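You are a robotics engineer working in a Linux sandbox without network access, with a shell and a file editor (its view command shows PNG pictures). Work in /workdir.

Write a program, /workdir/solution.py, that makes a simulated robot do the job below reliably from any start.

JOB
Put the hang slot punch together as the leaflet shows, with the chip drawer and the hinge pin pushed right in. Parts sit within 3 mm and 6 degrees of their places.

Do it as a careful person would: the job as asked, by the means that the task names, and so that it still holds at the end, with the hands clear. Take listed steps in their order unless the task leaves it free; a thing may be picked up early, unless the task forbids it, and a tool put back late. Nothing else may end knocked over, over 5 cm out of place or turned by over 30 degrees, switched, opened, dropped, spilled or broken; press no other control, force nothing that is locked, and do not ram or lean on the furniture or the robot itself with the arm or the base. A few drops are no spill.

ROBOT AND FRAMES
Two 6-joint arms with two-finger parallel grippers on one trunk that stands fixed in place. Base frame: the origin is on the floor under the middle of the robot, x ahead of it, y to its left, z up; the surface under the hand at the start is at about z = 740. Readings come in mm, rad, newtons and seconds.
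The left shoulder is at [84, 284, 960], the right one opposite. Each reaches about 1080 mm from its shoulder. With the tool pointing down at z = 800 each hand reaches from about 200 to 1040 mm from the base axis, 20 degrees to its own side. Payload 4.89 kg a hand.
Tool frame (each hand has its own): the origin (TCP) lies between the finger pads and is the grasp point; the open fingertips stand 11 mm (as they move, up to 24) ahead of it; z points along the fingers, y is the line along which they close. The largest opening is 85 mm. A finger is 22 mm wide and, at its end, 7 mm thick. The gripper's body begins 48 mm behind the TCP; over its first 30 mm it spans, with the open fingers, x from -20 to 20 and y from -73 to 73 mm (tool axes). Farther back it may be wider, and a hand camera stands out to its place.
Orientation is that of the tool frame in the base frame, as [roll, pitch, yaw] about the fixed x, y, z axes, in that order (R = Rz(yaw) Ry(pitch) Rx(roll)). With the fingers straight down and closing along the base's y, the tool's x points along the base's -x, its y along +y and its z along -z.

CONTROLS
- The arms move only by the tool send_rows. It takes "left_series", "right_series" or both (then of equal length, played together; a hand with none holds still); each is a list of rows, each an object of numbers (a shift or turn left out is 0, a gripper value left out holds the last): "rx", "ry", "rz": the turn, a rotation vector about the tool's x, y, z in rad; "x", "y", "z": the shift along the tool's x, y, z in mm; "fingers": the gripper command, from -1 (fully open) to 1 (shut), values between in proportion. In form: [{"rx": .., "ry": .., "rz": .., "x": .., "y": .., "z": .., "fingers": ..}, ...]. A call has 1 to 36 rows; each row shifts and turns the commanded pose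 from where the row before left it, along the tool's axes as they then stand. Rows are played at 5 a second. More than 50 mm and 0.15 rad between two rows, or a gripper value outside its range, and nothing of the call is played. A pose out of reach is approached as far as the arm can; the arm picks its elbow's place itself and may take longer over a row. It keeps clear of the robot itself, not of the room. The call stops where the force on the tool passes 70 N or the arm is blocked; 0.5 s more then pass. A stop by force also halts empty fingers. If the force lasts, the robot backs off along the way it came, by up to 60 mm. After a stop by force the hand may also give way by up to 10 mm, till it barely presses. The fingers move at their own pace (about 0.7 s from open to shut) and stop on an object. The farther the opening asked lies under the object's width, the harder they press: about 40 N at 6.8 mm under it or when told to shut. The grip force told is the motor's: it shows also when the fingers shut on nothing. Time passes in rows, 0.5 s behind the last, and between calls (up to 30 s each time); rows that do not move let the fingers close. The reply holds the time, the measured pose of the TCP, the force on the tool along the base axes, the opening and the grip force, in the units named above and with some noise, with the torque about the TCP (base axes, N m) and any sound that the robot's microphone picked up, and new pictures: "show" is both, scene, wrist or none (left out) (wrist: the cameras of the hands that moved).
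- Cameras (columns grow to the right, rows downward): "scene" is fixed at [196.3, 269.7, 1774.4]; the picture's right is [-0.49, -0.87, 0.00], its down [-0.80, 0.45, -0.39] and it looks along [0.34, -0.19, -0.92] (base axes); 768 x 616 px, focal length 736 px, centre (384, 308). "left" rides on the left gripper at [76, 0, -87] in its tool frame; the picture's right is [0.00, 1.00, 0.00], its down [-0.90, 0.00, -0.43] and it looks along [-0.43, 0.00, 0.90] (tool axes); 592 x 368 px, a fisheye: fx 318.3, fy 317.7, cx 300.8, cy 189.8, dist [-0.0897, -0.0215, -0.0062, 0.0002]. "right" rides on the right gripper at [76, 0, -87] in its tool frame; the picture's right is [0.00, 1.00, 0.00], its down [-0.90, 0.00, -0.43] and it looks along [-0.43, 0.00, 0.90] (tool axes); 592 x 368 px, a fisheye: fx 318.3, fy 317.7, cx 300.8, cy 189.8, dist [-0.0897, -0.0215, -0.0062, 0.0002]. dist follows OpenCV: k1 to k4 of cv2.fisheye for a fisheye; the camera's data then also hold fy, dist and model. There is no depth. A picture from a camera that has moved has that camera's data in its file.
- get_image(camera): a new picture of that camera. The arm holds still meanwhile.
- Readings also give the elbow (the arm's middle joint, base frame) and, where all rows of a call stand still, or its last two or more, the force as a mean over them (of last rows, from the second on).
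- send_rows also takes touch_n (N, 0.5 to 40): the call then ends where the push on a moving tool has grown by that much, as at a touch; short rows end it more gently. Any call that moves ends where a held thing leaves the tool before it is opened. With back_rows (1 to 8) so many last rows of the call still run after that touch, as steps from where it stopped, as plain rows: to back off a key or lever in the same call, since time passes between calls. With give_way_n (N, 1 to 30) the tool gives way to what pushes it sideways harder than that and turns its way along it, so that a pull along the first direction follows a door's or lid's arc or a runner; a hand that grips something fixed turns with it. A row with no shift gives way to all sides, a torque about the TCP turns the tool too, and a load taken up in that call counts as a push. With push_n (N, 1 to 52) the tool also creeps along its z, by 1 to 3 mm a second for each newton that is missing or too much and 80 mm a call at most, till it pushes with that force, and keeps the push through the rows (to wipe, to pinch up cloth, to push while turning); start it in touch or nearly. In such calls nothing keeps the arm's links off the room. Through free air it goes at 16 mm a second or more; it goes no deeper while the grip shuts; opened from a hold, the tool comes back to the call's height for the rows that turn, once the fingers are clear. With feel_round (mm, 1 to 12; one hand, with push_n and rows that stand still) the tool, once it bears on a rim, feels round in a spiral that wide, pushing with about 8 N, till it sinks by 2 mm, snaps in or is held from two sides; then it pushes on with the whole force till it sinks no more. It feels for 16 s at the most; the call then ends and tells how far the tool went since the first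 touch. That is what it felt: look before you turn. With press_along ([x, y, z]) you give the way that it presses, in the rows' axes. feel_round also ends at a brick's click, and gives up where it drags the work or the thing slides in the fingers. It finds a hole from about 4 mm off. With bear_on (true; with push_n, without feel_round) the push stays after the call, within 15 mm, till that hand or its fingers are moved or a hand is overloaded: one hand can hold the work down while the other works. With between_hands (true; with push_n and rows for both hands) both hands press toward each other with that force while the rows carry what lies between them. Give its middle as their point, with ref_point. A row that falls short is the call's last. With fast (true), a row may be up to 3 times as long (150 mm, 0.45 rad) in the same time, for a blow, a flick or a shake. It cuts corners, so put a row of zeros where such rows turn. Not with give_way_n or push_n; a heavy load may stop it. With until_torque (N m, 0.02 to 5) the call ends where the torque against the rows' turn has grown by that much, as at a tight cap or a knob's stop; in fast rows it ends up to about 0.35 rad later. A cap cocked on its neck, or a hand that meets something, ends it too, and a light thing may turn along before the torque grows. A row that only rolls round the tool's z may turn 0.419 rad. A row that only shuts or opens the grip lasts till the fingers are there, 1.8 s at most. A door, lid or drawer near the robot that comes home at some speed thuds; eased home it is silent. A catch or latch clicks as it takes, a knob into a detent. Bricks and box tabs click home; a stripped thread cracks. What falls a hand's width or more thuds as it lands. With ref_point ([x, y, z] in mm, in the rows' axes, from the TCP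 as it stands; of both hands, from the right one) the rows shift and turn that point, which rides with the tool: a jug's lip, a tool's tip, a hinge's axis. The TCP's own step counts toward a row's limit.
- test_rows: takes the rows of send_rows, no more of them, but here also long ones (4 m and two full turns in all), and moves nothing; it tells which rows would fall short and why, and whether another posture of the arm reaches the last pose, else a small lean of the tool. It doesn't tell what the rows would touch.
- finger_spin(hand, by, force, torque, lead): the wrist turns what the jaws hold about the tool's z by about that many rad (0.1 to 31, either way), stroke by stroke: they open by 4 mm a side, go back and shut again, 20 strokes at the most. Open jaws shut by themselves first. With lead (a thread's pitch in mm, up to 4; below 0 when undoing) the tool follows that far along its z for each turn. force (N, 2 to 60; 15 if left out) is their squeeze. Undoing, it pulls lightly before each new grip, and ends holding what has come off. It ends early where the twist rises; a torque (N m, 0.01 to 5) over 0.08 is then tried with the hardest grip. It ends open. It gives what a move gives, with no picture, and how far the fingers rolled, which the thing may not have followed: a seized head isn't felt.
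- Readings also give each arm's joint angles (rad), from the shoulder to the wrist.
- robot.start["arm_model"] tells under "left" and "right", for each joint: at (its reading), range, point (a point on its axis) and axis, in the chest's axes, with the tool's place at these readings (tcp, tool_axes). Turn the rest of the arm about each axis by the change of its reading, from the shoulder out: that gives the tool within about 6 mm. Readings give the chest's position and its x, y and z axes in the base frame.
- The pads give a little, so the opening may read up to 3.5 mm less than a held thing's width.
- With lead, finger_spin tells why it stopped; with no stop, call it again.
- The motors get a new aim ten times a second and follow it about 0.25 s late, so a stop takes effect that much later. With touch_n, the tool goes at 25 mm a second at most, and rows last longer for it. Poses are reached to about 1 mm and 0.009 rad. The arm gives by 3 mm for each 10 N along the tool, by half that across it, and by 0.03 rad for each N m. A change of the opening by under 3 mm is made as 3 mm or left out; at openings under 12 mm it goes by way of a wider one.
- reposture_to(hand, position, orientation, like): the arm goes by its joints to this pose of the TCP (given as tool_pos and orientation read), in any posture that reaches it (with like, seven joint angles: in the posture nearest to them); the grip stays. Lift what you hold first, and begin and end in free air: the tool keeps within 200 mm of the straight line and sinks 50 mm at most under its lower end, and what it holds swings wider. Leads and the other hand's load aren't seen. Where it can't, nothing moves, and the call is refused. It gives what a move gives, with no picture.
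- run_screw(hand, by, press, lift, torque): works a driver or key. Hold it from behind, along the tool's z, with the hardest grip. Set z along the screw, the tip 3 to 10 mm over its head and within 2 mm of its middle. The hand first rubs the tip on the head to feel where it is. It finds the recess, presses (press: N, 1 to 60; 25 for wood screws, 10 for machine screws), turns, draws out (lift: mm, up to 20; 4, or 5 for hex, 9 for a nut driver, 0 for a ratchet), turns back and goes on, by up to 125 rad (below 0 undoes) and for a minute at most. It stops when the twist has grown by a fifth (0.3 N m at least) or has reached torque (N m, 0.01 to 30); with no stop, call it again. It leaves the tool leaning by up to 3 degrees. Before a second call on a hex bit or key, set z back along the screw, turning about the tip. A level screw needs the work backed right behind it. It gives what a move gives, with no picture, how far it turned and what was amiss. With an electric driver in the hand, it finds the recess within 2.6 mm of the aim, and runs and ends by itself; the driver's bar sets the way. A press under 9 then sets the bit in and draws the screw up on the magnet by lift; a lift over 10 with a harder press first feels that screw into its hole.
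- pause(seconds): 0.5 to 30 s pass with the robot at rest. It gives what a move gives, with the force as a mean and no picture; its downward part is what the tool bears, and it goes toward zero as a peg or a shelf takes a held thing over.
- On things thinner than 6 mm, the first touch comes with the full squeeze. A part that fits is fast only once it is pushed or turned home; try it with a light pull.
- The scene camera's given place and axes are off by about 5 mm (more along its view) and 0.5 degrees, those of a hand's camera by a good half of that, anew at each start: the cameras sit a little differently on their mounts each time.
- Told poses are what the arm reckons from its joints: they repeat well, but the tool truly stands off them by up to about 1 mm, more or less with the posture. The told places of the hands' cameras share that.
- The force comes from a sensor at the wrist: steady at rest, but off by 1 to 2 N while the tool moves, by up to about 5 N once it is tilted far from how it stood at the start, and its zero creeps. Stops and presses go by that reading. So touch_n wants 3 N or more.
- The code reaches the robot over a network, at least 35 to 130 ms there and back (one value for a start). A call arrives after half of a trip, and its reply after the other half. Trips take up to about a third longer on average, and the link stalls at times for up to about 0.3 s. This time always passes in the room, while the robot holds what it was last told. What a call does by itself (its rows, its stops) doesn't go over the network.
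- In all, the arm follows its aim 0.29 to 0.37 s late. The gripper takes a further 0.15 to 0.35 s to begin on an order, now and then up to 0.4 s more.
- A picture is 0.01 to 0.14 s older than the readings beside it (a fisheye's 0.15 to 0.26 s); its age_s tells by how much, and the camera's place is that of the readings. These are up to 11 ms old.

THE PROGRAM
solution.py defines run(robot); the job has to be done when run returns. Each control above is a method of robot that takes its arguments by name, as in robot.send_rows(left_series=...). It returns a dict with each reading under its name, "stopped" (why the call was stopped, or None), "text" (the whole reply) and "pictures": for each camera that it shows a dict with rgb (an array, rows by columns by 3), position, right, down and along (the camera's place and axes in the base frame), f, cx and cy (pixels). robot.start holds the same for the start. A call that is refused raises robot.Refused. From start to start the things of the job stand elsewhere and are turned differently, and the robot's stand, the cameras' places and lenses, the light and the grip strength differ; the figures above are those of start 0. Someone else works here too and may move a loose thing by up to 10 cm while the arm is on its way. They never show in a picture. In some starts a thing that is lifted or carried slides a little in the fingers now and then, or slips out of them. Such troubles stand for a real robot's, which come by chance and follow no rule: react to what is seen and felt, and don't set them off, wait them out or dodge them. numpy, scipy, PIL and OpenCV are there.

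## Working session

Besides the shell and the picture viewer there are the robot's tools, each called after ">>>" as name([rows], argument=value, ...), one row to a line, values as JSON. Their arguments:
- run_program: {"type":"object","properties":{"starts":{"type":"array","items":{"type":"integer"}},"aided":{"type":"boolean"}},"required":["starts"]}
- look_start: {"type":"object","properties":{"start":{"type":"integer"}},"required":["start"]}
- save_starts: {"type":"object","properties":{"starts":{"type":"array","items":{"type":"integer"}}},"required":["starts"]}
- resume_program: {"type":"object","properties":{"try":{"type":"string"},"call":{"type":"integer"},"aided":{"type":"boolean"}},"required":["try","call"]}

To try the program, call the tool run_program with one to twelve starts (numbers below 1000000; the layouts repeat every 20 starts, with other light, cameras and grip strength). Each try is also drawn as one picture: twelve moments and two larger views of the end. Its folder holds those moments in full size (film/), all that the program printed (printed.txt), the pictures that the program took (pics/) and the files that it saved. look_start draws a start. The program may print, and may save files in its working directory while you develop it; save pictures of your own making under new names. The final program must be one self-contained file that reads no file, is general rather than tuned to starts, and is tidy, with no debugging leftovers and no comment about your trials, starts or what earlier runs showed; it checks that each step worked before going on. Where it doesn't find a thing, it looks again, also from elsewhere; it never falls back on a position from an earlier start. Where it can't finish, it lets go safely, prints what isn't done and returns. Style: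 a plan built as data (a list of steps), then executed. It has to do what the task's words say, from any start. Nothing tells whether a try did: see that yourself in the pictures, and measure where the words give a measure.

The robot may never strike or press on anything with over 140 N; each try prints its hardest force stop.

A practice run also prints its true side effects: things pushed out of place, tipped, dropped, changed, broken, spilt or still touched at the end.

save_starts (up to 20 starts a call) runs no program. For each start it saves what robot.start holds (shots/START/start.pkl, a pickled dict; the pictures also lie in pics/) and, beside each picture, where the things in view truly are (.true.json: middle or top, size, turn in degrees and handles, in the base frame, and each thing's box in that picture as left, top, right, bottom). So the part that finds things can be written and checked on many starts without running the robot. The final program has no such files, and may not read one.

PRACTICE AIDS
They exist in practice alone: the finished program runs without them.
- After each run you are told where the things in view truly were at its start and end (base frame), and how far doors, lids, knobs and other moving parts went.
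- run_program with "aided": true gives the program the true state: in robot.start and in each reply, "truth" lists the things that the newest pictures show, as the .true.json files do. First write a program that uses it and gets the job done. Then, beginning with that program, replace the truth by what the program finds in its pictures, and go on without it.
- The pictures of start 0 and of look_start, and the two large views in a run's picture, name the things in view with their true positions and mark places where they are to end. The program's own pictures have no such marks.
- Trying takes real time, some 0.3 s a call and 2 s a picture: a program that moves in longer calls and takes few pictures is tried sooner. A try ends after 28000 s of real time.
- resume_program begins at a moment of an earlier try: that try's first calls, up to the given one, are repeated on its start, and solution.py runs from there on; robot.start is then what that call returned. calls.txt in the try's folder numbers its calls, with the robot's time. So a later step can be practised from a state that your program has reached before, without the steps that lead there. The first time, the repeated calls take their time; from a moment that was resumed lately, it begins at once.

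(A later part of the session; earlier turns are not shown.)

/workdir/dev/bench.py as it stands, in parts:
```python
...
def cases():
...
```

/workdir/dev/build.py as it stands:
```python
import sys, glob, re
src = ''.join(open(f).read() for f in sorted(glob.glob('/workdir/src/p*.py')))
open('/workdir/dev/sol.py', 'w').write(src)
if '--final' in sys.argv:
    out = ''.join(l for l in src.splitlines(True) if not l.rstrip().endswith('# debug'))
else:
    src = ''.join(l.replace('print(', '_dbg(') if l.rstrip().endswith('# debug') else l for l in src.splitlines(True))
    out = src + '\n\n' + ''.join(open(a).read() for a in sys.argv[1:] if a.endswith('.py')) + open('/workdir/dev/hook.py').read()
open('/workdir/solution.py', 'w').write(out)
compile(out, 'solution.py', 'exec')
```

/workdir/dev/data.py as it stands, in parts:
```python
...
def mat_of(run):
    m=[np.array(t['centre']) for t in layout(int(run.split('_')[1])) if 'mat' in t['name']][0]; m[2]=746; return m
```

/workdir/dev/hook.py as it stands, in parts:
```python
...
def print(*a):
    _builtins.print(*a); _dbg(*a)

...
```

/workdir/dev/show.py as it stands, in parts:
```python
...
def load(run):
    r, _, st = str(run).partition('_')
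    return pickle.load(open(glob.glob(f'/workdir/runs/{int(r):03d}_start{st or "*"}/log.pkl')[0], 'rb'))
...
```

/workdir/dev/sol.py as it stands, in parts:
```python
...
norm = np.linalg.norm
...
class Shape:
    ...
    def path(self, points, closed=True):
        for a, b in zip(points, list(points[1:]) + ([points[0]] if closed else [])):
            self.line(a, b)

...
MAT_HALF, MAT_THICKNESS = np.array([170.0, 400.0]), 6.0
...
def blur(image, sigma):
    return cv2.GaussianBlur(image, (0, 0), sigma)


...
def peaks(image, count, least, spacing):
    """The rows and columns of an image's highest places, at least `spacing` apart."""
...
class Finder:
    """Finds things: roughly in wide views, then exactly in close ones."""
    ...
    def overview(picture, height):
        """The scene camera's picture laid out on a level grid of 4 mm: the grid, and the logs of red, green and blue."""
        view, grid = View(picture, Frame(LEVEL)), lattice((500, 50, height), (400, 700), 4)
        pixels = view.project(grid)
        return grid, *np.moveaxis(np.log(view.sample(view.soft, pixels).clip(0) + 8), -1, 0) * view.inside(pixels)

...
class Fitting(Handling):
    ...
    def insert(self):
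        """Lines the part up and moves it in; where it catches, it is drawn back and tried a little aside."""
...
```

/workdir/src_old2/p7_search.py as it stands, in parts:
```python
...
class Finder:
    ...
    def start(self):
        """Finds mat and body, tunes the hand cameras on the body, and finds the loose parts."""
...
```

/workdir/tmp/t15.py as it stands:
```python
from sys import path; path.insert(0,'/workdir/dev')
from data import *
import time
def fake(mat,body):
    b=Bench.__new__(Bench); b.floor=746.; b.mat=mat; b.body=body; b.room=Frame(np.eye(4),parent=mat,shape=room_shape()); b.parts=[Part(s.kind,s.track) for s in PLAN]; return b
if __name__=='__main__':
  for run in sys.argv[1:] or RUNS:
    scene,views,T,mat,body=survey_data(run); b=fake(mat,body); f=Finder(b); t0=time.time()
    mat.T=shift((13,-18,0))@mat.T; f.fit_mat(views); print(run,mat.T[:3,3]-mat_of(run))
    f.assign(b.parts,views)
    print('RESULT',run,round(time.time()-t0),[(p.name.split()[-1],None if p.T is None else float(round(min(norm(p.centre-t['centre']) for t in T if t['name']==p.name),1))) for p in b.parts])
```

```bash
cd /workdir && cat dev/fake.py; cat tmp/t17.py tmp/t21.py | head -90
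```

```text
"""kinematic dry run: beliefs are the truth. usage: fake.py SEED(0 = as laid out) starts..."""
import sys, time, pickle, builtins; sys.path[:0] = ['/workdir/dev', '/workdir/tmp']
import sol
from data import *
from t17 import true_pose
VERBOSE = '-v' in sys.argv
if not VERBOSE:
    sol.print = lambda *a: builtins.print('   ', *a) if (isinstance(a[0], str) and (':' in a[0] or a[0].startswith(('set down', 'Not')))) or (a[0] == '   grasp cost' and a[1] > 60) else 0
S = {}
class Fake:
    class Refused(Exception): pass
    def __init__(self, n):
        self.start = pickle.load(open(f'/workdir/shots/{n}/start.pkl', 'rb')); self.r = dict(self.start); self.t = 0; self.n = 0; self.pics = 0
        self.arms = {s: Arm(self, self.r, s) for s in ('left', 'right')}; self.worst = {}
    def get_image(self, camera):
        self.pics += 1
        return dict(pictures={camera: self.start['pictures'][camera]})
    def send_rows(self, touch_n=None, **kw):
        (key, rows), = kw.items(); s = key[:-7]; a = self.arms[s]; T = a.tool; self.n += 1
        q = np.array(self.r[s + '_joint angles']); b = S['bench']; w = self.r[s + '_grip_width']
        for row in rows:
            v = [row.get(k, 0) for k in ('x', 'y', 'z', 'rx', 'ry', 'rz')]
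            assert norm(v[:3]) <= 50 and norm(v[3:]) <= 0.15, v
            T = T @ from_twist(v); self.t += max(0.2, norm(v[:3]) / 25 if touch_n else 0)
            j = a.solve(T, q[a.moving])
            assert j is not None and a.within(j, 0), ('reach', s, T, j)
            q[a.moving] = j
            if 'fingers' in row:
                w = 42.5 * (1 - row['fingers']); h = S.get('h')
                if w < 1 and h is not None and h.grasp is not None: w = h.grasp.hold.width - 1
            if b.body.T is not None:
                held = [p for p in b.parts if p.T is not None and p.parent is not None and p.parent.parent is b.arms[s == 'right'].hand]
                skin = apply(T, gripper_shape(round(w)).skin)
                things = {getattr(t, 'name', 'mat'): t for t in b.known() if t not in held}; things['room'] = b.room; things['other hand'] = b.arms[s != 'right'].gripper
                for name, t in things.items():
                    d = t.distances(skin).min()
                    for p in held:
                        if norm(v[:3]) > 6: d = min(d, t.distances(apply(T @ p.parent.T @ p.T, p.shape.corners)).min() + 1)
                    if d < (12 if norm(v[:3]) > 13 and abs(v[2]) < 0.9 * norm(v[:3]) else -1.2) and not (touch_n in (30, 7)) and not (w < 1 and t is S['h'].part):
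                        k = (S['step'], s, name); self.worst[k] = min(self.worst.get(k, (99,)), (round(float(d), 1), self.n))
                piv = a.chain(j)[0]; d = (b.room.distances(piv[2:]) - LINK_RADII).min()
                if d < -8: k = (S['step'], s, 'links-room'); self.worst[k] = min(self.worst.get(k, (99,)), (round(float(d), 1), self.n))
                o = self.arms['left' if s == 'right' else 'right']; op = o.chain(np.array(self.r[o.name + '_joint angles'])[o.moving])[0]
                seg = lambda P, t: np.vstack([np.linspace(u, v, 6) for u, v in zip(P[2:], list(P[3:]) + [t[:3, 3] - 120 * t[:3, 2]])])
                d = norm(seg(piv, T)[:, None] - seg(op, o.tool)[None], axis=2).min()
                if d < 125: k = (S['step'], s, 'links-links'); self.worst[k] = min(self.worst.get(k, (999,)), (round(float(d), 1), self.n))
            if touch_n == 30 and S['h'].pusher(0)[1, 3] < T[1, 3]: break
        self.t += 0.6
        if '-c' in sys.argv: builtins.print('      call', self.n, s, len(rows), T[:3, 3].round(), np.round(lean_and_yaw(T)[0], 2), round(lean_and_yaw(T)[1]), round(w), touch_n)
        self.r.update({s + '_tool_pos': T[:3, 3].tolist(), s + '_orientation': Rotation.from_matrix(T[:3, :3]).as_euler('xyz').tolist(),
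                       s + '_joint angles': q.tolist(), s + '_grip_width': w, 'stopped': None})
        return dict(self.r)
def ok(things, views, *a, **k):
    for t in things: t.score, t.scores = 0.8, np.full(len(views), 0.8)
    return 0.8
sol.fit = ok; sol.refit = lambda t, f, s, views, *a, **k: ok([t], views)
class V:
    def __init__(s, *a): s.shake = Frame(np.eye(4)); s.world = np.eye(4)
sol.View = V
_bi = Bench.__init__
def bi(self, *a): _bi(self, *a); S['bench'] = self
Bench.__init__ = bi
Finder.place_mat = lambda s, p: setattr(s.bench.mat, 'T', shift(S['mat']))
def find_body(s):
    b = s.bench
    for a in b.arms: b.park(a)
    b.level_body(shift(S['mat'] + (42, 0, 0))); b.look(b.left, b.body.T[:3, 3], 0, 10, 290); b.body_known = True
Finder.find_body = find_body
Finder.fit_mat = lambda s, v: 0
def assign(s, parts, views):
    for p in parts:
        if p not in S['true']:
            t = next(t for t in S['T'] if t['name'] == p.name); S['T'].remove(t); S['true'][p] = true_pose(t)[0]
        p.lay(S['true'][p])
Finder.assign = assign
def rest(b, p, T):
    """drop the part straight down onto whatever is there"""
    pts = np.vstack([p.shape.points, p.shape.corners])
    T = shift((b.floor + 100 - T[2, 3]) * Z) @ T
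    for _ in range(300):
        d = min(t.distances(apply(T, pts)).min() for t in (b.room, *b.known(but=p)))
        if d < 0.1: break
        T = shift(-max(d, 0.1) * Z) @ T
    return T
def best_pose(s, part, views, spot, spread, hints=()):
    b = s.bench
    if part.T is not None: S['true'][part] = part.world
    if S['rng'] is not None and part not in S['moved']:
        S['moved'].add(part); r = S['rng']
        for _ in range(200):
            st = part.kind.stances[r.integers(len(part.kind.stances))] if S['tumble'] else None
            T0 = S['true'][part]; a = r.uniform(0, 6.28); c = apply(T0, part.shape.centre)
            R = turn(Z, r.uniform(-180, 180)) @ st.pose if st else turn(Z, r.uniform(-20, 20)) @ T0
            if st is None and part.kind in (HEAD, DIE, GUIDE, LEVER, PIN): R = turn(Z, heading(R)) @ part.kind.stances[0].pose
            T = rest(b, part, placed(R, part.shape.centre, c + 65 * np.array([np.cos(a), np.sin(a), 0])))
            if b.room.distances(apply(T, part.shape.corners)).min() < 0.5: break
        S['true'][part] = T
        if VERBOSE: builtins.print('MOVED', part.name, apply(T, part.shape.centre).round(), T[2, :3].round(2))
    part.lay(S['true'][part]); part.scores = np.ones(2)
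    return 0.8
Finder.best_pose = best_pose; Finder.check_neighbours = lambda *a: 0
def spots(s, part): yield apply(S['true'][part], part.shape.centre) if part.T is None else part.centre
Finder.spots = spots; Finder.taken = lambda *a: False
_lose = Part.lose
def lose(s, near):
    st = min(s.kind.stances, key=lambda st: angle(st.pose[2, :3], s.world[2, :3]) + 1e-3 * st.unusual); T = s.world
    S['true'][s] = rest(S['bench'], s, placed(swing(T[:3, :3] @ st.pose[2, :3], Z) @ T, s.shape.centre, s.centre)); _lose(s, near)
Part.lose = lose
_take = Handling.take
def take(s, *a): S['h'] = s; _take(s, *a)
Handling.take = take
_att = Fitting.attempt
def att(s): S['step'] = s.part.name.split()[-1]; S['h'] = s; _att(s)
Fitting.attempt = att
_ph = SlideIn.press_home
def ph(s): S['h'] = s; _ph(s)
SlideIn.press_home = ph
_cg = Handling.choose_grasp
def cg(s, *a):
    t0 = time.process_time(); g = _cg(s, *a); S['cg'] = max(S['cg'], time.process_time() - t0)
    if g is None: builtins.print('    no grasp', s.part.name, a[0].name, a[1].__name__, (s.part.centre - S['mat']).round(), s.part.world[2, :3].round(2), round(heading(s.part.world)))
    return g
Handling.choose_grasp = cg
if __name__ == '__main__':
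    args = [int(a) for a in sys.argv[1:] if a[0] != '-']
    for n in args[1:] or range(20):
        S.update(T=layout(n), mat=mat_of(f'0_{n}'), true={}, moved=set(), step='prepare', h=None, cg=0, tumble='-t' in sys.argv,
                 rng=np.random.default_rng(args[0] * 100 + n) if args[0] else None)
        r = Fake(n); t0 = time.process_time(); builtins.print('START', n, flush=True)
        sol.run(r)
        builtins.print(f'  calls {r.n} pics {r.pics} time {r.t:.0f} cpu {time.process_time() - t0:.0f} grasp {S["cg"]:.1f}', *(f'\n      {k} {v}' for k, v in r.worst.items()), flush=True)
from sys import path; path.insert(0,'/workdir/dev')
from data import *
from t15 import fake
def true_pose(t):
    k=KINDS[t['name']]; st=k.stances[0]
    if k is HEAD and t['tilt']<15: st=k.stances[1]
    if k is SPRING and t['tilt']>45: st=k.stances[1]
    return placed(turn(Z,t['yaw']+90)@st.pose,k.shape.centre,t['centre']),st
def sil(view,thing):
    m=np.zeros(view.rgb.shape[:2],np.uint8)
    for s in thing.shape.solids:
        cv2.fillConvexPoly(m,cv2.convexHull(np.int32(np.round(view.project(apply(thing.world,s))))),1)
    return m
if __name__=='__main__':
  res={}
  for run in RUNS:
    scene,views,T,mat,body=survey_data(run)
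    grid=lattice(mat.T[:3,3],MAT_HALF-10,10)
    for t in T:
        if t['name'] not in KINDS or t['name']==BODY.name: continue
        p=Part(KINDS[t['name']]); P,st=true_pose(t); spot=np.array(t['centre'],float)
        near = sorted(views, key=lambda view: angle(spot - view.world[:3, 3], view.world[:3, 2]))
        near = [view for view in near if view.shows(spot)][:2] or near[:1]
        for v in near: v.shake.T=v.shake.prior
        p.put(P,np.minimum(st.slack,(3,3,3,.1,.1,.1))); fit([p],near,FINE,[mat,body])
        out=[]
        for v in near:
            px=v.project(grid); ok=v.inside(px)&(v.sample(v.covered([body]),px)==0)
            ref=np.median(np.log(v.sample(v.soft,px)[ok]+8),0)
            m=(sil(v,p)>0)&(v.covered(())==0)
            c=np.median(np.log(v.soft[m]+8),0)-ref
            out.append(f"[{c.mean():.2f} {c[0]-c[1]:.2f} {c[2]-c[1]:.2f}]")
        res.setdefault(t['name'],[]).append(f"{run} {p.scores.round(2)} d={norm(p.centre-spot):.1f} "+' '.join(out))
  for k,v in res.items(): print(k); print('\n'.join('   '+x for x in v))
from sys import path; path.insert(0,'/workdir/dev')
from data import *
from t15 import fake
from t17 import true_pose, sil
import builtins, sol
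sol.print=lambda *a:None
cases=pickle.load(open('/workdir/tmp/cases.pkl','rb')); Ls={}
rng=np.random.default_rng(0); ims=[]
def stats(s,views):
    o=[]
    for v in views:
        m=cv2.erode(sil(v,s),np.ones((3,3),np.uint8))>0
        g=np.log(v.soft+8).mean(2); hp=blur(g,0.7)-blur(g,3)
        o.append(round(float(np.mean(abs(hp[m])))*100,1))
    return o
for run,idx,name,t,m in cases[int(sys.argv[1])::2]:
    L=Ls.get(run) or Ls.setdefault(run,load(run))
    views=[getview(L,i) for i in idx]
    for v in views: v.mount.T=m
    mm=mat_of(run if run!='7' else '7_13'); body=Part(BODY); body.put(shift(mm+(42,0,0))); b=fake(Frame(shift(mm),shape=mat_shape()),body); f=Finder(b)
    p=[q for q in b.parts if q.name==name][0]; c=np.array(t['centre'],float); t0=time.time()
    sc=f.best_pose(p,views,c+np.r_[rng.uniform(-7,7,2),0],22); out=f"{run} {name} true {sc:.2f} {p.scores.round(2)} d={norm(p.centre-c):.1f} {[round(v.glitter(p),3) for v in views] if p.kind.slight else ''}| false:"
    if sc<0.56 or norm(p.centre-c)>3: ims+=[overlay(v,[p],[],size=(400,300),label=f'{sc:.2f}') for v in views]
    s=[q for q in b.parts if q.kind is SPRING][1]
    for a in range(0,360,60):
        spot=c+(p.shape.radius*0.9+(25 if p.kind is SPRING else 0))*np.array([math.cos(math.radians(a)),math.sin(math.radians(a)),0])
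        sc=f.best_pose(s,views,spot,22); tk=f.taken(s,s.world)
        if sc>0.4 and not tk: out+=f" {sc:.2f}{stats(s,views)}"; ims+=[overlay(v,[s],[p],size=(200,200),label=f'{sc:.2f}') for v in views] if min(stats(s,views))>1.5 else []
    print(out,flush=True)
if ims: mont(ims,4,f'/workdir/tmp/m{sys.argv[1]}.png')
```

```bash
cd /workdir && export OMP_NUM_THREADS=1 OPENBLAS_NUM_THREADS=1 && python3 dev/build.py && cat tmp/t15.py | head -30 && cat > tmp/t33.py <<'E'
from sys import path, argv; path.insert(0,'/workdir/dev')
from data import *
from t15 import fake
res=[]
for n in list(range(20))+list(range(40,80)):
    st=pickle.load(open(f'/workdir/shots/{n}/start.pkl','rb')); m=mat_of(f'0_{n}')
    p=st['pictures']['scene']; out=[]
    grid, red, green, blue = Finder.overview(p, 746)
    size = np.int32(MAT_HALF / 2) + 1
    for mode in range(3):
        w=red-blue
        ok=red>0
        if mode==1:
            lo,hi=np.percentile(w[ok],(15,85)); w=w.clip(lo,hi)*ok
        if mode==2:
            lo,hi=np.percentile(w[ok],(15,85)); w=(w.clip(lo,hi)-(lo+hi)/2)*ok
        inner, outer = (cv2.boxFilter(np.float32(w), -1, tuple(s.tolist()), normalize=False) for s in (size, size + 10))
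        contrast = (outer - inner) / ((size + 10).prod() - size.prod()) - inner / size.prod()
        margin = np.s_[size[1] // 2:-size[1] // 2, size[0] // 2:-size[0] // 2]
        out.append((grid[margin][peaks(contrast[margin], 1, -np.inf, 1)[0]]-m)[:2].round())
    res.append([norm(o) for o in out])
    if max(res[-1])>12: print(n,*out)
print(np.max(res,0),np.mean(res,0))
E
python3 tmp/t33.py
```

```text
from sys import path; path.insert(0,'/workdir/dev')
from data import *
import time
def fake(mat,body):
    b=Bench.__new__(Bench); b.floor=746.; b.mat=mat; b.body=body; b.room=Frame(np.eye(4),parent=mat,shape=room_shape()); b.parts=[Part(s.kind,s.track) for s in PLAN]; return b
if __name__=='__main__':
  for run in sys.argv[1:] or RUNS:
    scene,views,T,mat,body=survey_data(run); b=fake(mat,body); f=Finder(b); t0=time.time()
    mat.T=shift((13,-18,0))@mat.T; f.fit_mat(views); print(run,mat.T[:3,3]-mat_of(run))
    f.assign(b.parts,views)
    print('RESULT',run,round(time.time()-t0),[(p.name.split()[-1],None if p.T is None else float(round(min(norm(p.centre-t['centre']) for t in T if t['name']==p.name),1))) for p in b.parts])
3 [ 12. -10.] [ 12. -10.] [ 12. -10.]
11 [16. 14.] [16. 14.] [16. 14.]
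13 [16.  2.] [16.  2.] [16.  2.]
47 [ 4. 16.] [ 4. 16.] [ 4. 16.]
49 [12. -8.] [12. -8.] [12. -8.]
59 [ -4. 150.] [  0. -10.] [  0. -10.]
63 [12.  2.] [12.  2.] [12.  2.]
68 [-12.  -2.] [-12.  -2.] [-12.  -2.]
69 [12. -4.] [12. -4.] [12. -4.]
75 [ 6. 12.] [ 6. 12.] [ 6. 12.]
76 [12. -2.] [12. -2.] [12. -2.]
78 [  0. -14.] [  0. -18.] [  0. -14.]
[150.05332386  21.26029163  21.26029163] [10.9662149   8.6350268   8.51009133]
```

```bash
cd /workdir && export OMP_NUM_THREADS=1 OPENBLAS_NUM_THREADS=1 && cat > tmp/t34.py <<'E'
from sys import path, argv; path.insert(0,'/workdir/dev')
from data import *
from t15 import fake
def place(p):
    grid, red, green, blue = Finder.overview(p, 746)
    size = np.int32(MAT_HALF / 2) + 1
    w=red-blue; ok=red>0
    lo,hi=np.percentile(w[ok],(15,85)); w=(w.clip(lo,hi)-(lo+hi)/2)*ok
    inner, outer = (cv2.boxFilter(np.float32(w), -1, tuple(s.tolist()), normalize=False) for s in (size, size + 10))
    contrast = (outer - inner) / ((size + 10).prod() - size.prod()) - inner / size.prod()
    margin = np.s_[size[1] // 2:-size[1] // 2, size[0] // 2:-size[0] // 2]
    return grid[margin][peaks(contrast[margin], 1, -np.inf, 1)[0]]
def green(p,m):
    grid, red, green, blue = Finder.overview(p, 776)
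    on_mat = (abs(grid - m)[..., :2] < MAT_HALF).all(-1)
    g=green-np.maximum(red,blue)
    a = blur(np.float32(on_mat * (g).clip(0) ** 2), 8)
    g2=green-(red+blue)/2; g2=g2-np.median(g2[on_mat])
    b = blur(np.float32(on_mat * (g2).clip(0,0.25) ** 2), 8)
    g3=green-red; g3=g3-np.median(g3[on_mat]); g4=green-blue; g4=g4-np.median(g4[on_mat])
    c = blur(np.float32(on_mat * np.minimum(g3,g4).clip(0,0.25) ** 2), 8)
    return [(grid[peaks(x, 1, -1, 1)[0]],x.max()) for x in (a,b,c)]
E=[]
pics=[(n,pickle.load(open(f'/workdir/shots/{n}/start.pkl','rb'))['pictures']['scene'],mat_of(f'0_{n}')) for n in list(range(20))+list(range(40,80))]
for run in ('10_25','10_31','10_20','10_23','10_27','10_36'):
    L=load(run)
    for i in (0,1,2):
        d=L['views'][i]; p=dict(d['picture']); p['rgb']=cv2.imdecode(p['rgb'],1)
        if p.get('dist') is None and i>0: pics.append((run,p,mat_of(run))); break
for n,p,m in pics:
    mm=place(p); g=green(p,mm); e=[norm((s-m-(42,0,0))[:2]) for s,_ in g]; E.append(e)
    if max(e)>35 or isinstance(n,str): print(n,(mm-m)[:2].round(),*[((s-m-(42,0,0))[:2].round(),round(float(v),4)) for s,v in g])
print(np.median(E,0))
E
python3 tmp/t34.py
```

```text
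1 [-2.  6.] (array([16.,  6.]), 0.0016) (array([ 44., 206.]), 0.0024) (array([12.,  6.]), 0.0014)
4 [6. 6.] (array([20.,  6.]), 0.0014) (array([-148.,  294.]), 0.0023) (array([20.,  6.]), 0.0017)
10 [ 4. -2.] (array([30.,  2.]), 0.0003) (array([-122.,  306.]), 0.0023) (array([18.,  2.]), 0.0018)
11 [16. 14.] (array([26., 14.]), 0.0032) (array([ 46., 302.]), 0.0021) (array([22., 14.]), 0.0015)
19 [  4. -10.] (array([10., -6.]), 0.0024) (array([-142.,  -30.]), 0.0021) (array([10., -6.]), 0.0015)
43 [-4. -6.] (array([-2., -6.]), 0.0031) (array([38., 82.]), 0.0026) (array([-2., -6.]), 0.0015)
44 [-2. 10.] (array([ 8., 10.]), 0.0018) (array([-160.,  298.]), 0.0023) (array([ 8., 10.]), 0.0018)
48 [ 4. -6.] (array([26., -6.]), 0.0004) (array([106.,  86.]), 0.002) (array([22., -6.]), 0.0014)
50 [-4. -2.] (array([14., -6.]), 0.001) (array([-126.,  294.]), 0.0023) (array([ 2., -2.]), 0.0015)
55 [6. 8.] (array([16.,  8.]), 0.0029) (array([-132.,   52.]), 0.002) (array([16.,  8.]), 0.0016)
63 [12.  2.] (array([22.,  2.]), 0.0027) (array([50., 94.]), 0.0024) (array([22.,  2.]), 0.0017)
64 [-2. -2.] (array([0., 2.]), 0.0025) (array([-152.,  290.]), 0.0031) (array([0., 2.]), 0.0015)
68 [-12.  -2.] (array([ 2., -2.]), 0.0008) (array([86., 90.]), 0.0024) (array([-2., -2.]), 0.0016)
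70 [-4.  2.] (array([2., 2.]), 0.0018) (array([-126.,  298.]), 0.0029) (array([2., 2.]), 0.0016)
73 [ 4. -6.] (array([ 22., -10.]), 0.0011) (array([-26., 350.]), 0.0022) (array([14., -6.]), 0.0016)
79 [4. 2.] (array([22., -2.]), 0.0024) (array([-142.,  -26.]), 0.0027) (array([ 18., -10.]), 0.0014)
10_25 [-10.  -2.] (array([-28., -54.]), 0.0043) (array([-28., -54.]), 0.0028) (array([-28., -54.]), 0.0025)
10_31 [ 0. -6.] (array([2., 2.]), 0.002) (array([-2., -2.]), 0.0019) (array([-2., -2.]), 0.0016)
10_20 [-4. -2.] (array([10.,  2.]), 0.0017) (array([10.,  2.]), 0.002) (array([14.,  2.]), 0.0016)
10_23 [4. 2.] (array([10.,  6.]), 0.0011) (array([46., 94.]), 0.002) (array([18.,  2.]), 0.0015)
10_27 [8. 8.] (array([14., 12.]), 0.0012) (array([14., 12.]), 0.002) (array([14., 12.]), 0.0016)
10_36 [-4.  6.] (array([-10.,  10.]), 0.003) (array([-10.,  10.]), 0.0021) (array([-6., 10.]), 0.0017)
[13.11132817 14.14213562 11.91371443]
```

```bash
cd /workdir && export OMP_NUM_THREADS=1 OPENBLAS_NUM_THREADS=1 && for s in 20 23 27 36; do echo "--- $s"; grep -E "found|==" runs/010_start$s/debug.txt | cut -c1-130; done; python3 - <<'E'
import pickle
c=pickle.load(open('/workdir/tmp/cases.pkl','rb'))
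print(len(c)); print([(r,i,n.split()[-1]) for r,i,n,t,m in c])
E
```

```text
--- 20
[0] == looking round
[39] == chip drawer
[44] found chip drawer [408.7 -99.8 754.4] [ 0.003 -0.003  1.   ] 179 [0.83 0.9 ] 0.85
[81] == die plate
[86] found die plate [443.4 253.2 756. ] [ 0.004 -0.005  1.   ] 0 [0.69 0.67] 0.67
[110] == guide block
[115] found guide block [557.1 253.3 757.4] [-0.005 -0.001  1.   ] 0 [0.76 0.7 ] 0.72
[137] == return spring
[142] found return spring [510.7 393.3 753.6] [0. 0. 1.] 4 [0.7 0.7] 0.7
[164] == return spring
[169] found return spring [642.6 235.5 753.6] [0. 0. 1.] 9 [0.73 0.61] 0.64
[192] == punch head
[198] found punch head [551.6 517.8 747.2] [-0.537 -0.006  0.844] 103 [0.74 0.67] 0.68
[220] == slot punch lever
[225] found slot punch lever [652.6 -14.3 753.2] [ 0.14  -0.008  0.99 ] -161 [0.9  0.69] 0.74
[250] == hinge pin
[256] found hinge pin [ 409.9 -215.5  751.4] [-0.291 -0.041  0.956] 9 [0.82 0.65] 0.69
[295] == last look
[299] == chip drawer
[304] found chip drawer [556.5  90.6 769.6] [ 0.066 -0.024 -0.998] -179 [0.49 0.63] 0.52
[306] == chip drawer
[310] found chip drawer [555.7  89.3 756.1] [0.003 0.013 1.   ] 1 [0.85 0.79] 0.8
[310] == clearing the left hand
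[310] == clearing the right hand
--- 23
[0] == looking round
[39] == chip drawer
[44] found chip drawer [ 481.8 -211.7  754.1] [ 0.006 -0.     1.   ] 69 [0.82 0.91] 0.84
[80] == die plate
[85] found die plate [444.  153.8 755.9] [ 0.005 -0.002  1.   ] 0 [0.66 0.66] 0.66
[96] == die plate
[104] found die plate [474.6 115.4 752.6] [0.001 0.173 0.985] -3 [0.7  0.84] 0.73
[112] == die plate
[116] found die plate [475.5 110.4 752.4] [0.003 0.156 0.988] -3 [0.77 0.76] 0.77
[138] == guide block
[143] found guide block [557.4 153.7 757.5] [-0.002 -0.002  1.   ] 0 [0.75 0.72] 0.73
[166] == return spring
[171] found return spring [482.1 369.  753.6] [ 0. -0.  1.] 4 [0.78 0.58] 0.63
[193] == return spring
[198] found return spring [368.9  49.5 753.4] [ 0. -0.  1.] -7 [0.71 0.55] 0.59
[220] == punch head
[225] found punch head [619.9  78.7 753.2] [-0.542 -0.006  0.84 ] 71 [0.68 0.66] 0.66
[247] == slot punch lever
[253] found slot punch lever [ 650.1 -133.   752.9] [0.144 0.002 0.99 ] 52 [0.78 0.67] 0.7
[275] == hinge pin
[280] found hinge pin [ 549.1 -320.8  752.1] [ 0.073 -0.04   0.996] 82 [0.74 0.7 ] 0.71
[316] == hinge pin
[321] found hinge pin [620.2 -16.6 809.6] [0.012 0.107 0.994] 5 [0.7  0.79] 0.53
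[334] == hinge pin
[343] found hinge pin [551.7 136.3 760.9] [-0.008  0.247  0.969] 170 [0.25 0.18] 0.13
[347] found hinge pin [556.1 156.9 750.2] [ 0.036 -0.076  0.997] 0 [0.31 0.24] 0.2
[351] found hinge pin [ 534.  -145.7  762.7] [-0.074 -0.313  0.947] -102 [0.1  0.47] 0.06
[355] found hinge pin [ 570.7 -164.4  749.4] [-0.027 -0.019  0.999] 73 [0.38 0.41] 0.24
[376] == hinge pin
[385] found hinge pin [556.2 138.3 751.6] [ 0.074 -0.026  0.997] 1 [0.29 0.23] 0.18
[389] found hinge pin [556.3 136.6 751. ] [-0.002 -0.001  1.   ] 0 [0.29 0.31] 0.23
[393] found hinge pin [ 558.5 -170.6  754.5] [ 0.094 -0.009  0.996] -106 [0.51 0.48] 0.43
[397] found hinge pin [ 555.7 -162.7  752.6] [ 0.013 -0.073  0.997] 71 [0.27 0.34] 0.29
[419] found hinge pin [ 571.3 -181.6  776.6] [-0.039  0.193  0.98 ] -102 [0.36 0.19] 0.19
[437] found hinge pin [ 556.2 -168.5  752.1] [ 0.145 -0.088  0.985] -101 [0.32 0.34] 0.22
[441] found hinge pin [ 524.8 -125.9  752.2] [-0.008  0.116  0.993] -6 [0.56 0.26] 0.17
[444] == hinge pin
[453] found hinge pin [556.3 136.7 751.4] [0.019 0.005 1.   ] 0 [0.28 0.32] 0.23
[457] found hinge pin [551.1 173.9 752.3] [-0.004 -0.08   0.997] -179 [0.24 0.28] 0.12
[461] found hinge pin [ 551.2 -167.2  762.3] [-0.017 -0.055  0.998] 74 [0.41 0.36] 0.32
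[465] found hinge pin [ 570.6 -181.9  775.7] [-0.039  0.144  0.989] -101 [0.42 0.21] 0.19
[486] == hinge pin
[495] found hinge pin [552.1 139.  760.3] [0.004 0.251 0.968] 170 [0.28 0.17] 0.11
[499] found hinge pin [556.1 139.8 753.1] [ 0.039 -0.048  0.998] 0 [0.28 0.22] 0.05
[503] found hinge pin [ 536.1 -147.   762.9] [-0.115 -0.329  0.937] -102 [0.08 0.5 ] 0.04
[507] found hinge pin [ 557.2 -167.8  751.2] [ 0.085 -0.107  0.991] -101 [0.29 0.43] 0.2
[528] == hinge pin
[537] found hinge pin [556.  137.8 752.9] [ 0.058 -0.041  0.997] 1 [0.31 0.22] 0.16
[541] found hinge pin [555.9 139.3 752.5] [-0.018 -0.004  1.   ] 0 [0.29 0.28] 0.22
[545] found hinge pin [ 548.5 -166.5  753. ] [-0.058  0.099  0.993] -109 [0.36 0.43] 0.23
[549] found hinge pin [ 556.4 -162.9  751.6] [-0.003 -0.062  0.998] 72 [0.25 0.34] 0.27
[571] found hinge pin [ 549.5 -170.2  776.2] [0.044 0.253 0.966] 70 [0.2 0.2] 0.14
[589] found hinge pin [ 543.6 -163.   753.6] [-0.003  0.     1.   ] -109 [0.29 0.26] 0.23
[593] found hinge pin [ 539.2 -161.8  750.8] [ 0.001 -0.036  0.999] -107 [0.32 0.34] 0.22
[600] found hinge pin [ 547.  -170.4  775.9] [-0.004  0.238  0.971] 71 [0.18 0.22] 0.12
[600] == clearing the left hand
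[600] == clearing the right hand
--- 27
[0] == looking round
[35] == chip drawer
[40] found chip drawer [ 531.7 -275.2  754.7] [0.002 0.005 1.   ] 30 [0.89 0.86] 0.86
[77] == die plate
[82] found die plate [443.4 204.3 755.4] [-0.001 -0.002  1.   ] 0 [0.69 0.72] 0.7
[102] == guide block
[107] found guide block [557.1 204.5 756.6] [-0.006  0.001  1.   ] 0 [0.81 0.76] 0.77
[129] == return spring
[134] found return spring [682.2 102.  751.8] [-1.  0.  0.] 96 [0.24 0.4 ] 0.06
[143] found return spring [630.7  13.  751.8] [-1. -0.  0.] 95 [0.   0.94] 0.22
[148] found return spring [354.8  57.3 773.8] [-1.  0. -0.] -77 [0.32 0.28] 0.08
[153] found return spring [554.7  41.6 774.8] [-1.  0.  0.] 53 [0.36 0.45] 0.45
[158] found return spring [542.   23.8 764.6] [-1. -0.  0.] 90 [0.29 0.72] 0.35
[163] found return spring [612.5  22.8 801.9] [-1.  0.  0.] 0 [0.38 0.6 ] 0.33
[169] found return spring [581.4  60.1 785.9] [-1.  0.  0.] 91 [0.27 0.2 ] 0.13
[174] found return spring [558.5  -2.4 764.3] [-1. -0.  0.] 91 [0.3  0.84] 0.26
[178] found return spring [653.7  23.5 753.1] [0. 0. 1.] -12 [0.31 0.66] 0.44
[199] == return spring
[204] found return spring [532.2 323.3 753.4] [ 0.001 -0.     1.   ] -18 [0.7  0.61] 0.63
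[224] == punch head
[229] found punch head [356.5  34.5 750.1] [-0.655 -0.002  0.756] -165 [0.67 0.52] 0.56
[251] == slot punch lever
[256] found slot punch lever [ 444.3 -125.5  752.6] [ 0.135 -0.001  0.991] -123 [0.79 0.65] 0.69
[266] == slot punch lever
[274] found slot punch lever [ 480.8 -123.2  754.4] [0.145 0.079 0.986] -120 [0.44 0.46] 0.45
[278] found slot punch lever [ 481.9 -124.2  752.6] [ 0.138 -0.003  0.99 ] -120 [0.7  0.45] 0.51
[299] == hinge pin
[304] found hinge pin [ 473.9 -364.3  749.1] [-0.316  0.063  0.947] 3 [0.64 0.73] 0.66
[342] == last look
[346] == chip drawer
[351] found chip drawer [533.5  36.9 755.7] [ 0.05  -0.026 -0.998] -179 [0.82 0.55] 0.55
[355] == chip drawer
[359] found chip drawer [555.3  36.7 754. ] [-0.011 -0.087  0.996] 0 [0.75 0.68] 0.59
[398] == chip drawer
[402] found chip drawer [ 589.8 -267.3  754. ] [ 0.005 -0.004  1.   ] 91 [0.83 0.83] 0.83
[439] == clearing the left hand
[440] == clearing the right hand
--- 36
[0] == looking round
[35] == chip drawer
[40] found return spring [ 596.2 -123.2  750.6] [-1. -0. -0.] -15 [0.19 0.27] 0.07
[48] found return spring [ 536.7 -209.7  750.6] [-1.  0. -0.] 176 [0.11 0.41] 0.14
[52] found return spring [ 504.6 -196.5  750.8] [-1.    -0.     0.002] 67 [0.3  0.44] 0.39
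[56] found return spring [ 504.4 -262.3  751.2] [-1.    -0.001  0.001] 35 [0.65 0.75] 0.45
[61] found return spring [607.7  17.6 750.7] [-1.  0. -0.] -10 [0.65 0.  ] 0.16
[83] found return spring [418.6 210.4 751.1] [-1.  0. -0.] -122 [0.31 0.42] 0.34
[88] found return spring [ 532.3 -189.7  750.5] [-1.     0.    -0.002] -93 [0.68 0.68] 0.67
[98] == chip drawer
[102] found slot punch lever [ 527.5 -127.1  752.9] [0.136 0.013 0.991] -22 [0.59 0.69] 0.62
[118] found chip drawer [ 491.9 -232.3  754.1] [-0.003  0.001  1.   ] 5 [0.85 0.8 ] 0.81
[157] == die plate
[162] found die plate [437.4 153.3 752.4] [-0.212 -0.002  0.977] 0 [0.63 0.61] 0.61
[187] == guide block
[192] found guide block [563.3 153.1 756.1] [ 0.092 -0.003  0.996] 0 [0.65 0.67] 0.66
[217] == return spring
[222] found return spring [ 543.8 -203.5  751.2] [-1.  0.  0.] 1 [0.41 0.26] 0.11
[230] found return spring [ 472.6 -400.4  760.1] [-1. -0. -0.] -91 [0.31 0.21] 0.23
[234] found return spring [542.9 -23.9 770.6] [-1.  0.  0.] 91 [0.55 0.5 ] 0.51
[234] == return spring
[238] found return spring [559.   -7.7 784.7] [-1. -0.  0.] 0 [0.24 0.2 ] 0.21
[247] found return spring [566.  148.8 750.1] [-1. -0.  0.] 1 [0.19 0.43] 0.16
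[252] found return spring [555.8  -3.7 773.9] [-1.  0.  0.] 125 [0.24 0.3 ] 0.38
[257] found return spring [558.7  -5.3 773.6] [-0.  0.  1.] 1 [0.25 0.24] 0.25
[262] found return spring [600.7 -22.4 771.8] [-1. -0.  0.] -2 [0.33 0.52] 0.13
[267] found return spring [580.7  23.3 771.8] [-1.  0.  0.] 45 [0.43 0.15] 0.11
[272] found return spring [585.8 -37.3 750.8] [-1. -0.  0.] 91 [0.  0.6] 0.14
[277] found return spring [561.3 166.1 750.7] [-1. -0. -0.] -15 [0.22 0.17] 0.15
[282] found return spring [ 651.8 -304.3  779.1] [-1.  0. -0.] -105 [0.23 0.3 ] 0.05
[288] found return spring [418.3 208.9 752.9] [0. 0. 1.] -13 [0.65 0.66] 0.65
[311] == return spring
[316] found return spring [660.1 250.7 753. ] [-0.  0.  1.] -3 [0.64 0.48] 0.52
[327] == return spring
[335] found return spring [640.5 198.2 753. ] [0. 0. 1.] 4 [0.65 0.68] 0.66
[358] == punch head
[364] found punch head [500.  400.8 749.2] [-0.409  0.006  0.912] -51 [0.67 0.52] 0.56
[387] == slot punch lever
[392] found slot punch lever [ 612.7 -316.9  752.7] [0.135 0.001 0.991] 0 [0.82 0.61] 0.67
[413] == hinge pin
[418] found hinge pin [ 452.6 -389.7  751.3] [-0.353 -0.05   0.934] 68 [0.78 0.6 ] 0.65
[455] == last look
[459] == chip drawer
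[465] found chip drawer [547.6  -9.8 763. ] [ 0.985 -0.052 -0.167] 167 [0.41 0.61] 0.41
[473] found chip drawer [556.3 -10.6 755.9] [0.    0.003 1.   ] 2 [0.65 0.69] 0.67
[473] == clearing the left hand
[473] == clearing the right hand
28
[('8_0', (8, 9), 'spring'), ('8_0', (10, 11), 'spring'), ('8_0', (12, 13), 'head'), ('8_0', (21, 22), 'drawer'), ('8_0', (23, 24), 'lever'), ('8_0', (25, 26), 'pin'), ('8_11', (8, 9), 'spring'), ('8_11', (10, 11), 'spring'), ('8_11', (12, 13), 'head'), ('8_11', (21, 22), 'drawer'), ('8_11', (23, 24), 'lever'), ('8_11', (25, 26), 'pin'), ('8_10', (8, 9), 'spring'), ('8_10', (10, 11), 'spring'), ('8_10', (12, 13), 'head'), ('8_10', (21, 22), 'drawer'), ('8_10', (23, 24), 'lever'), ('8_10', (25, 26), 'pin'), ('8_6', (8, 9), 'spring'), ('8_6', (10, 11), 'spring'), ('8_6', (12, 13), 'head'), ('8_6', (21, 22), 'drawer'), ('8_6', (23, 24), 'lever'), ('8_6', (25, 26), 'pin'), ('7', (16, 17), 'plate'), ('7', (22, 23), 'block'), ('7', (28, 29), 'spring'), ('7', (49, 50), 'spring')]
```

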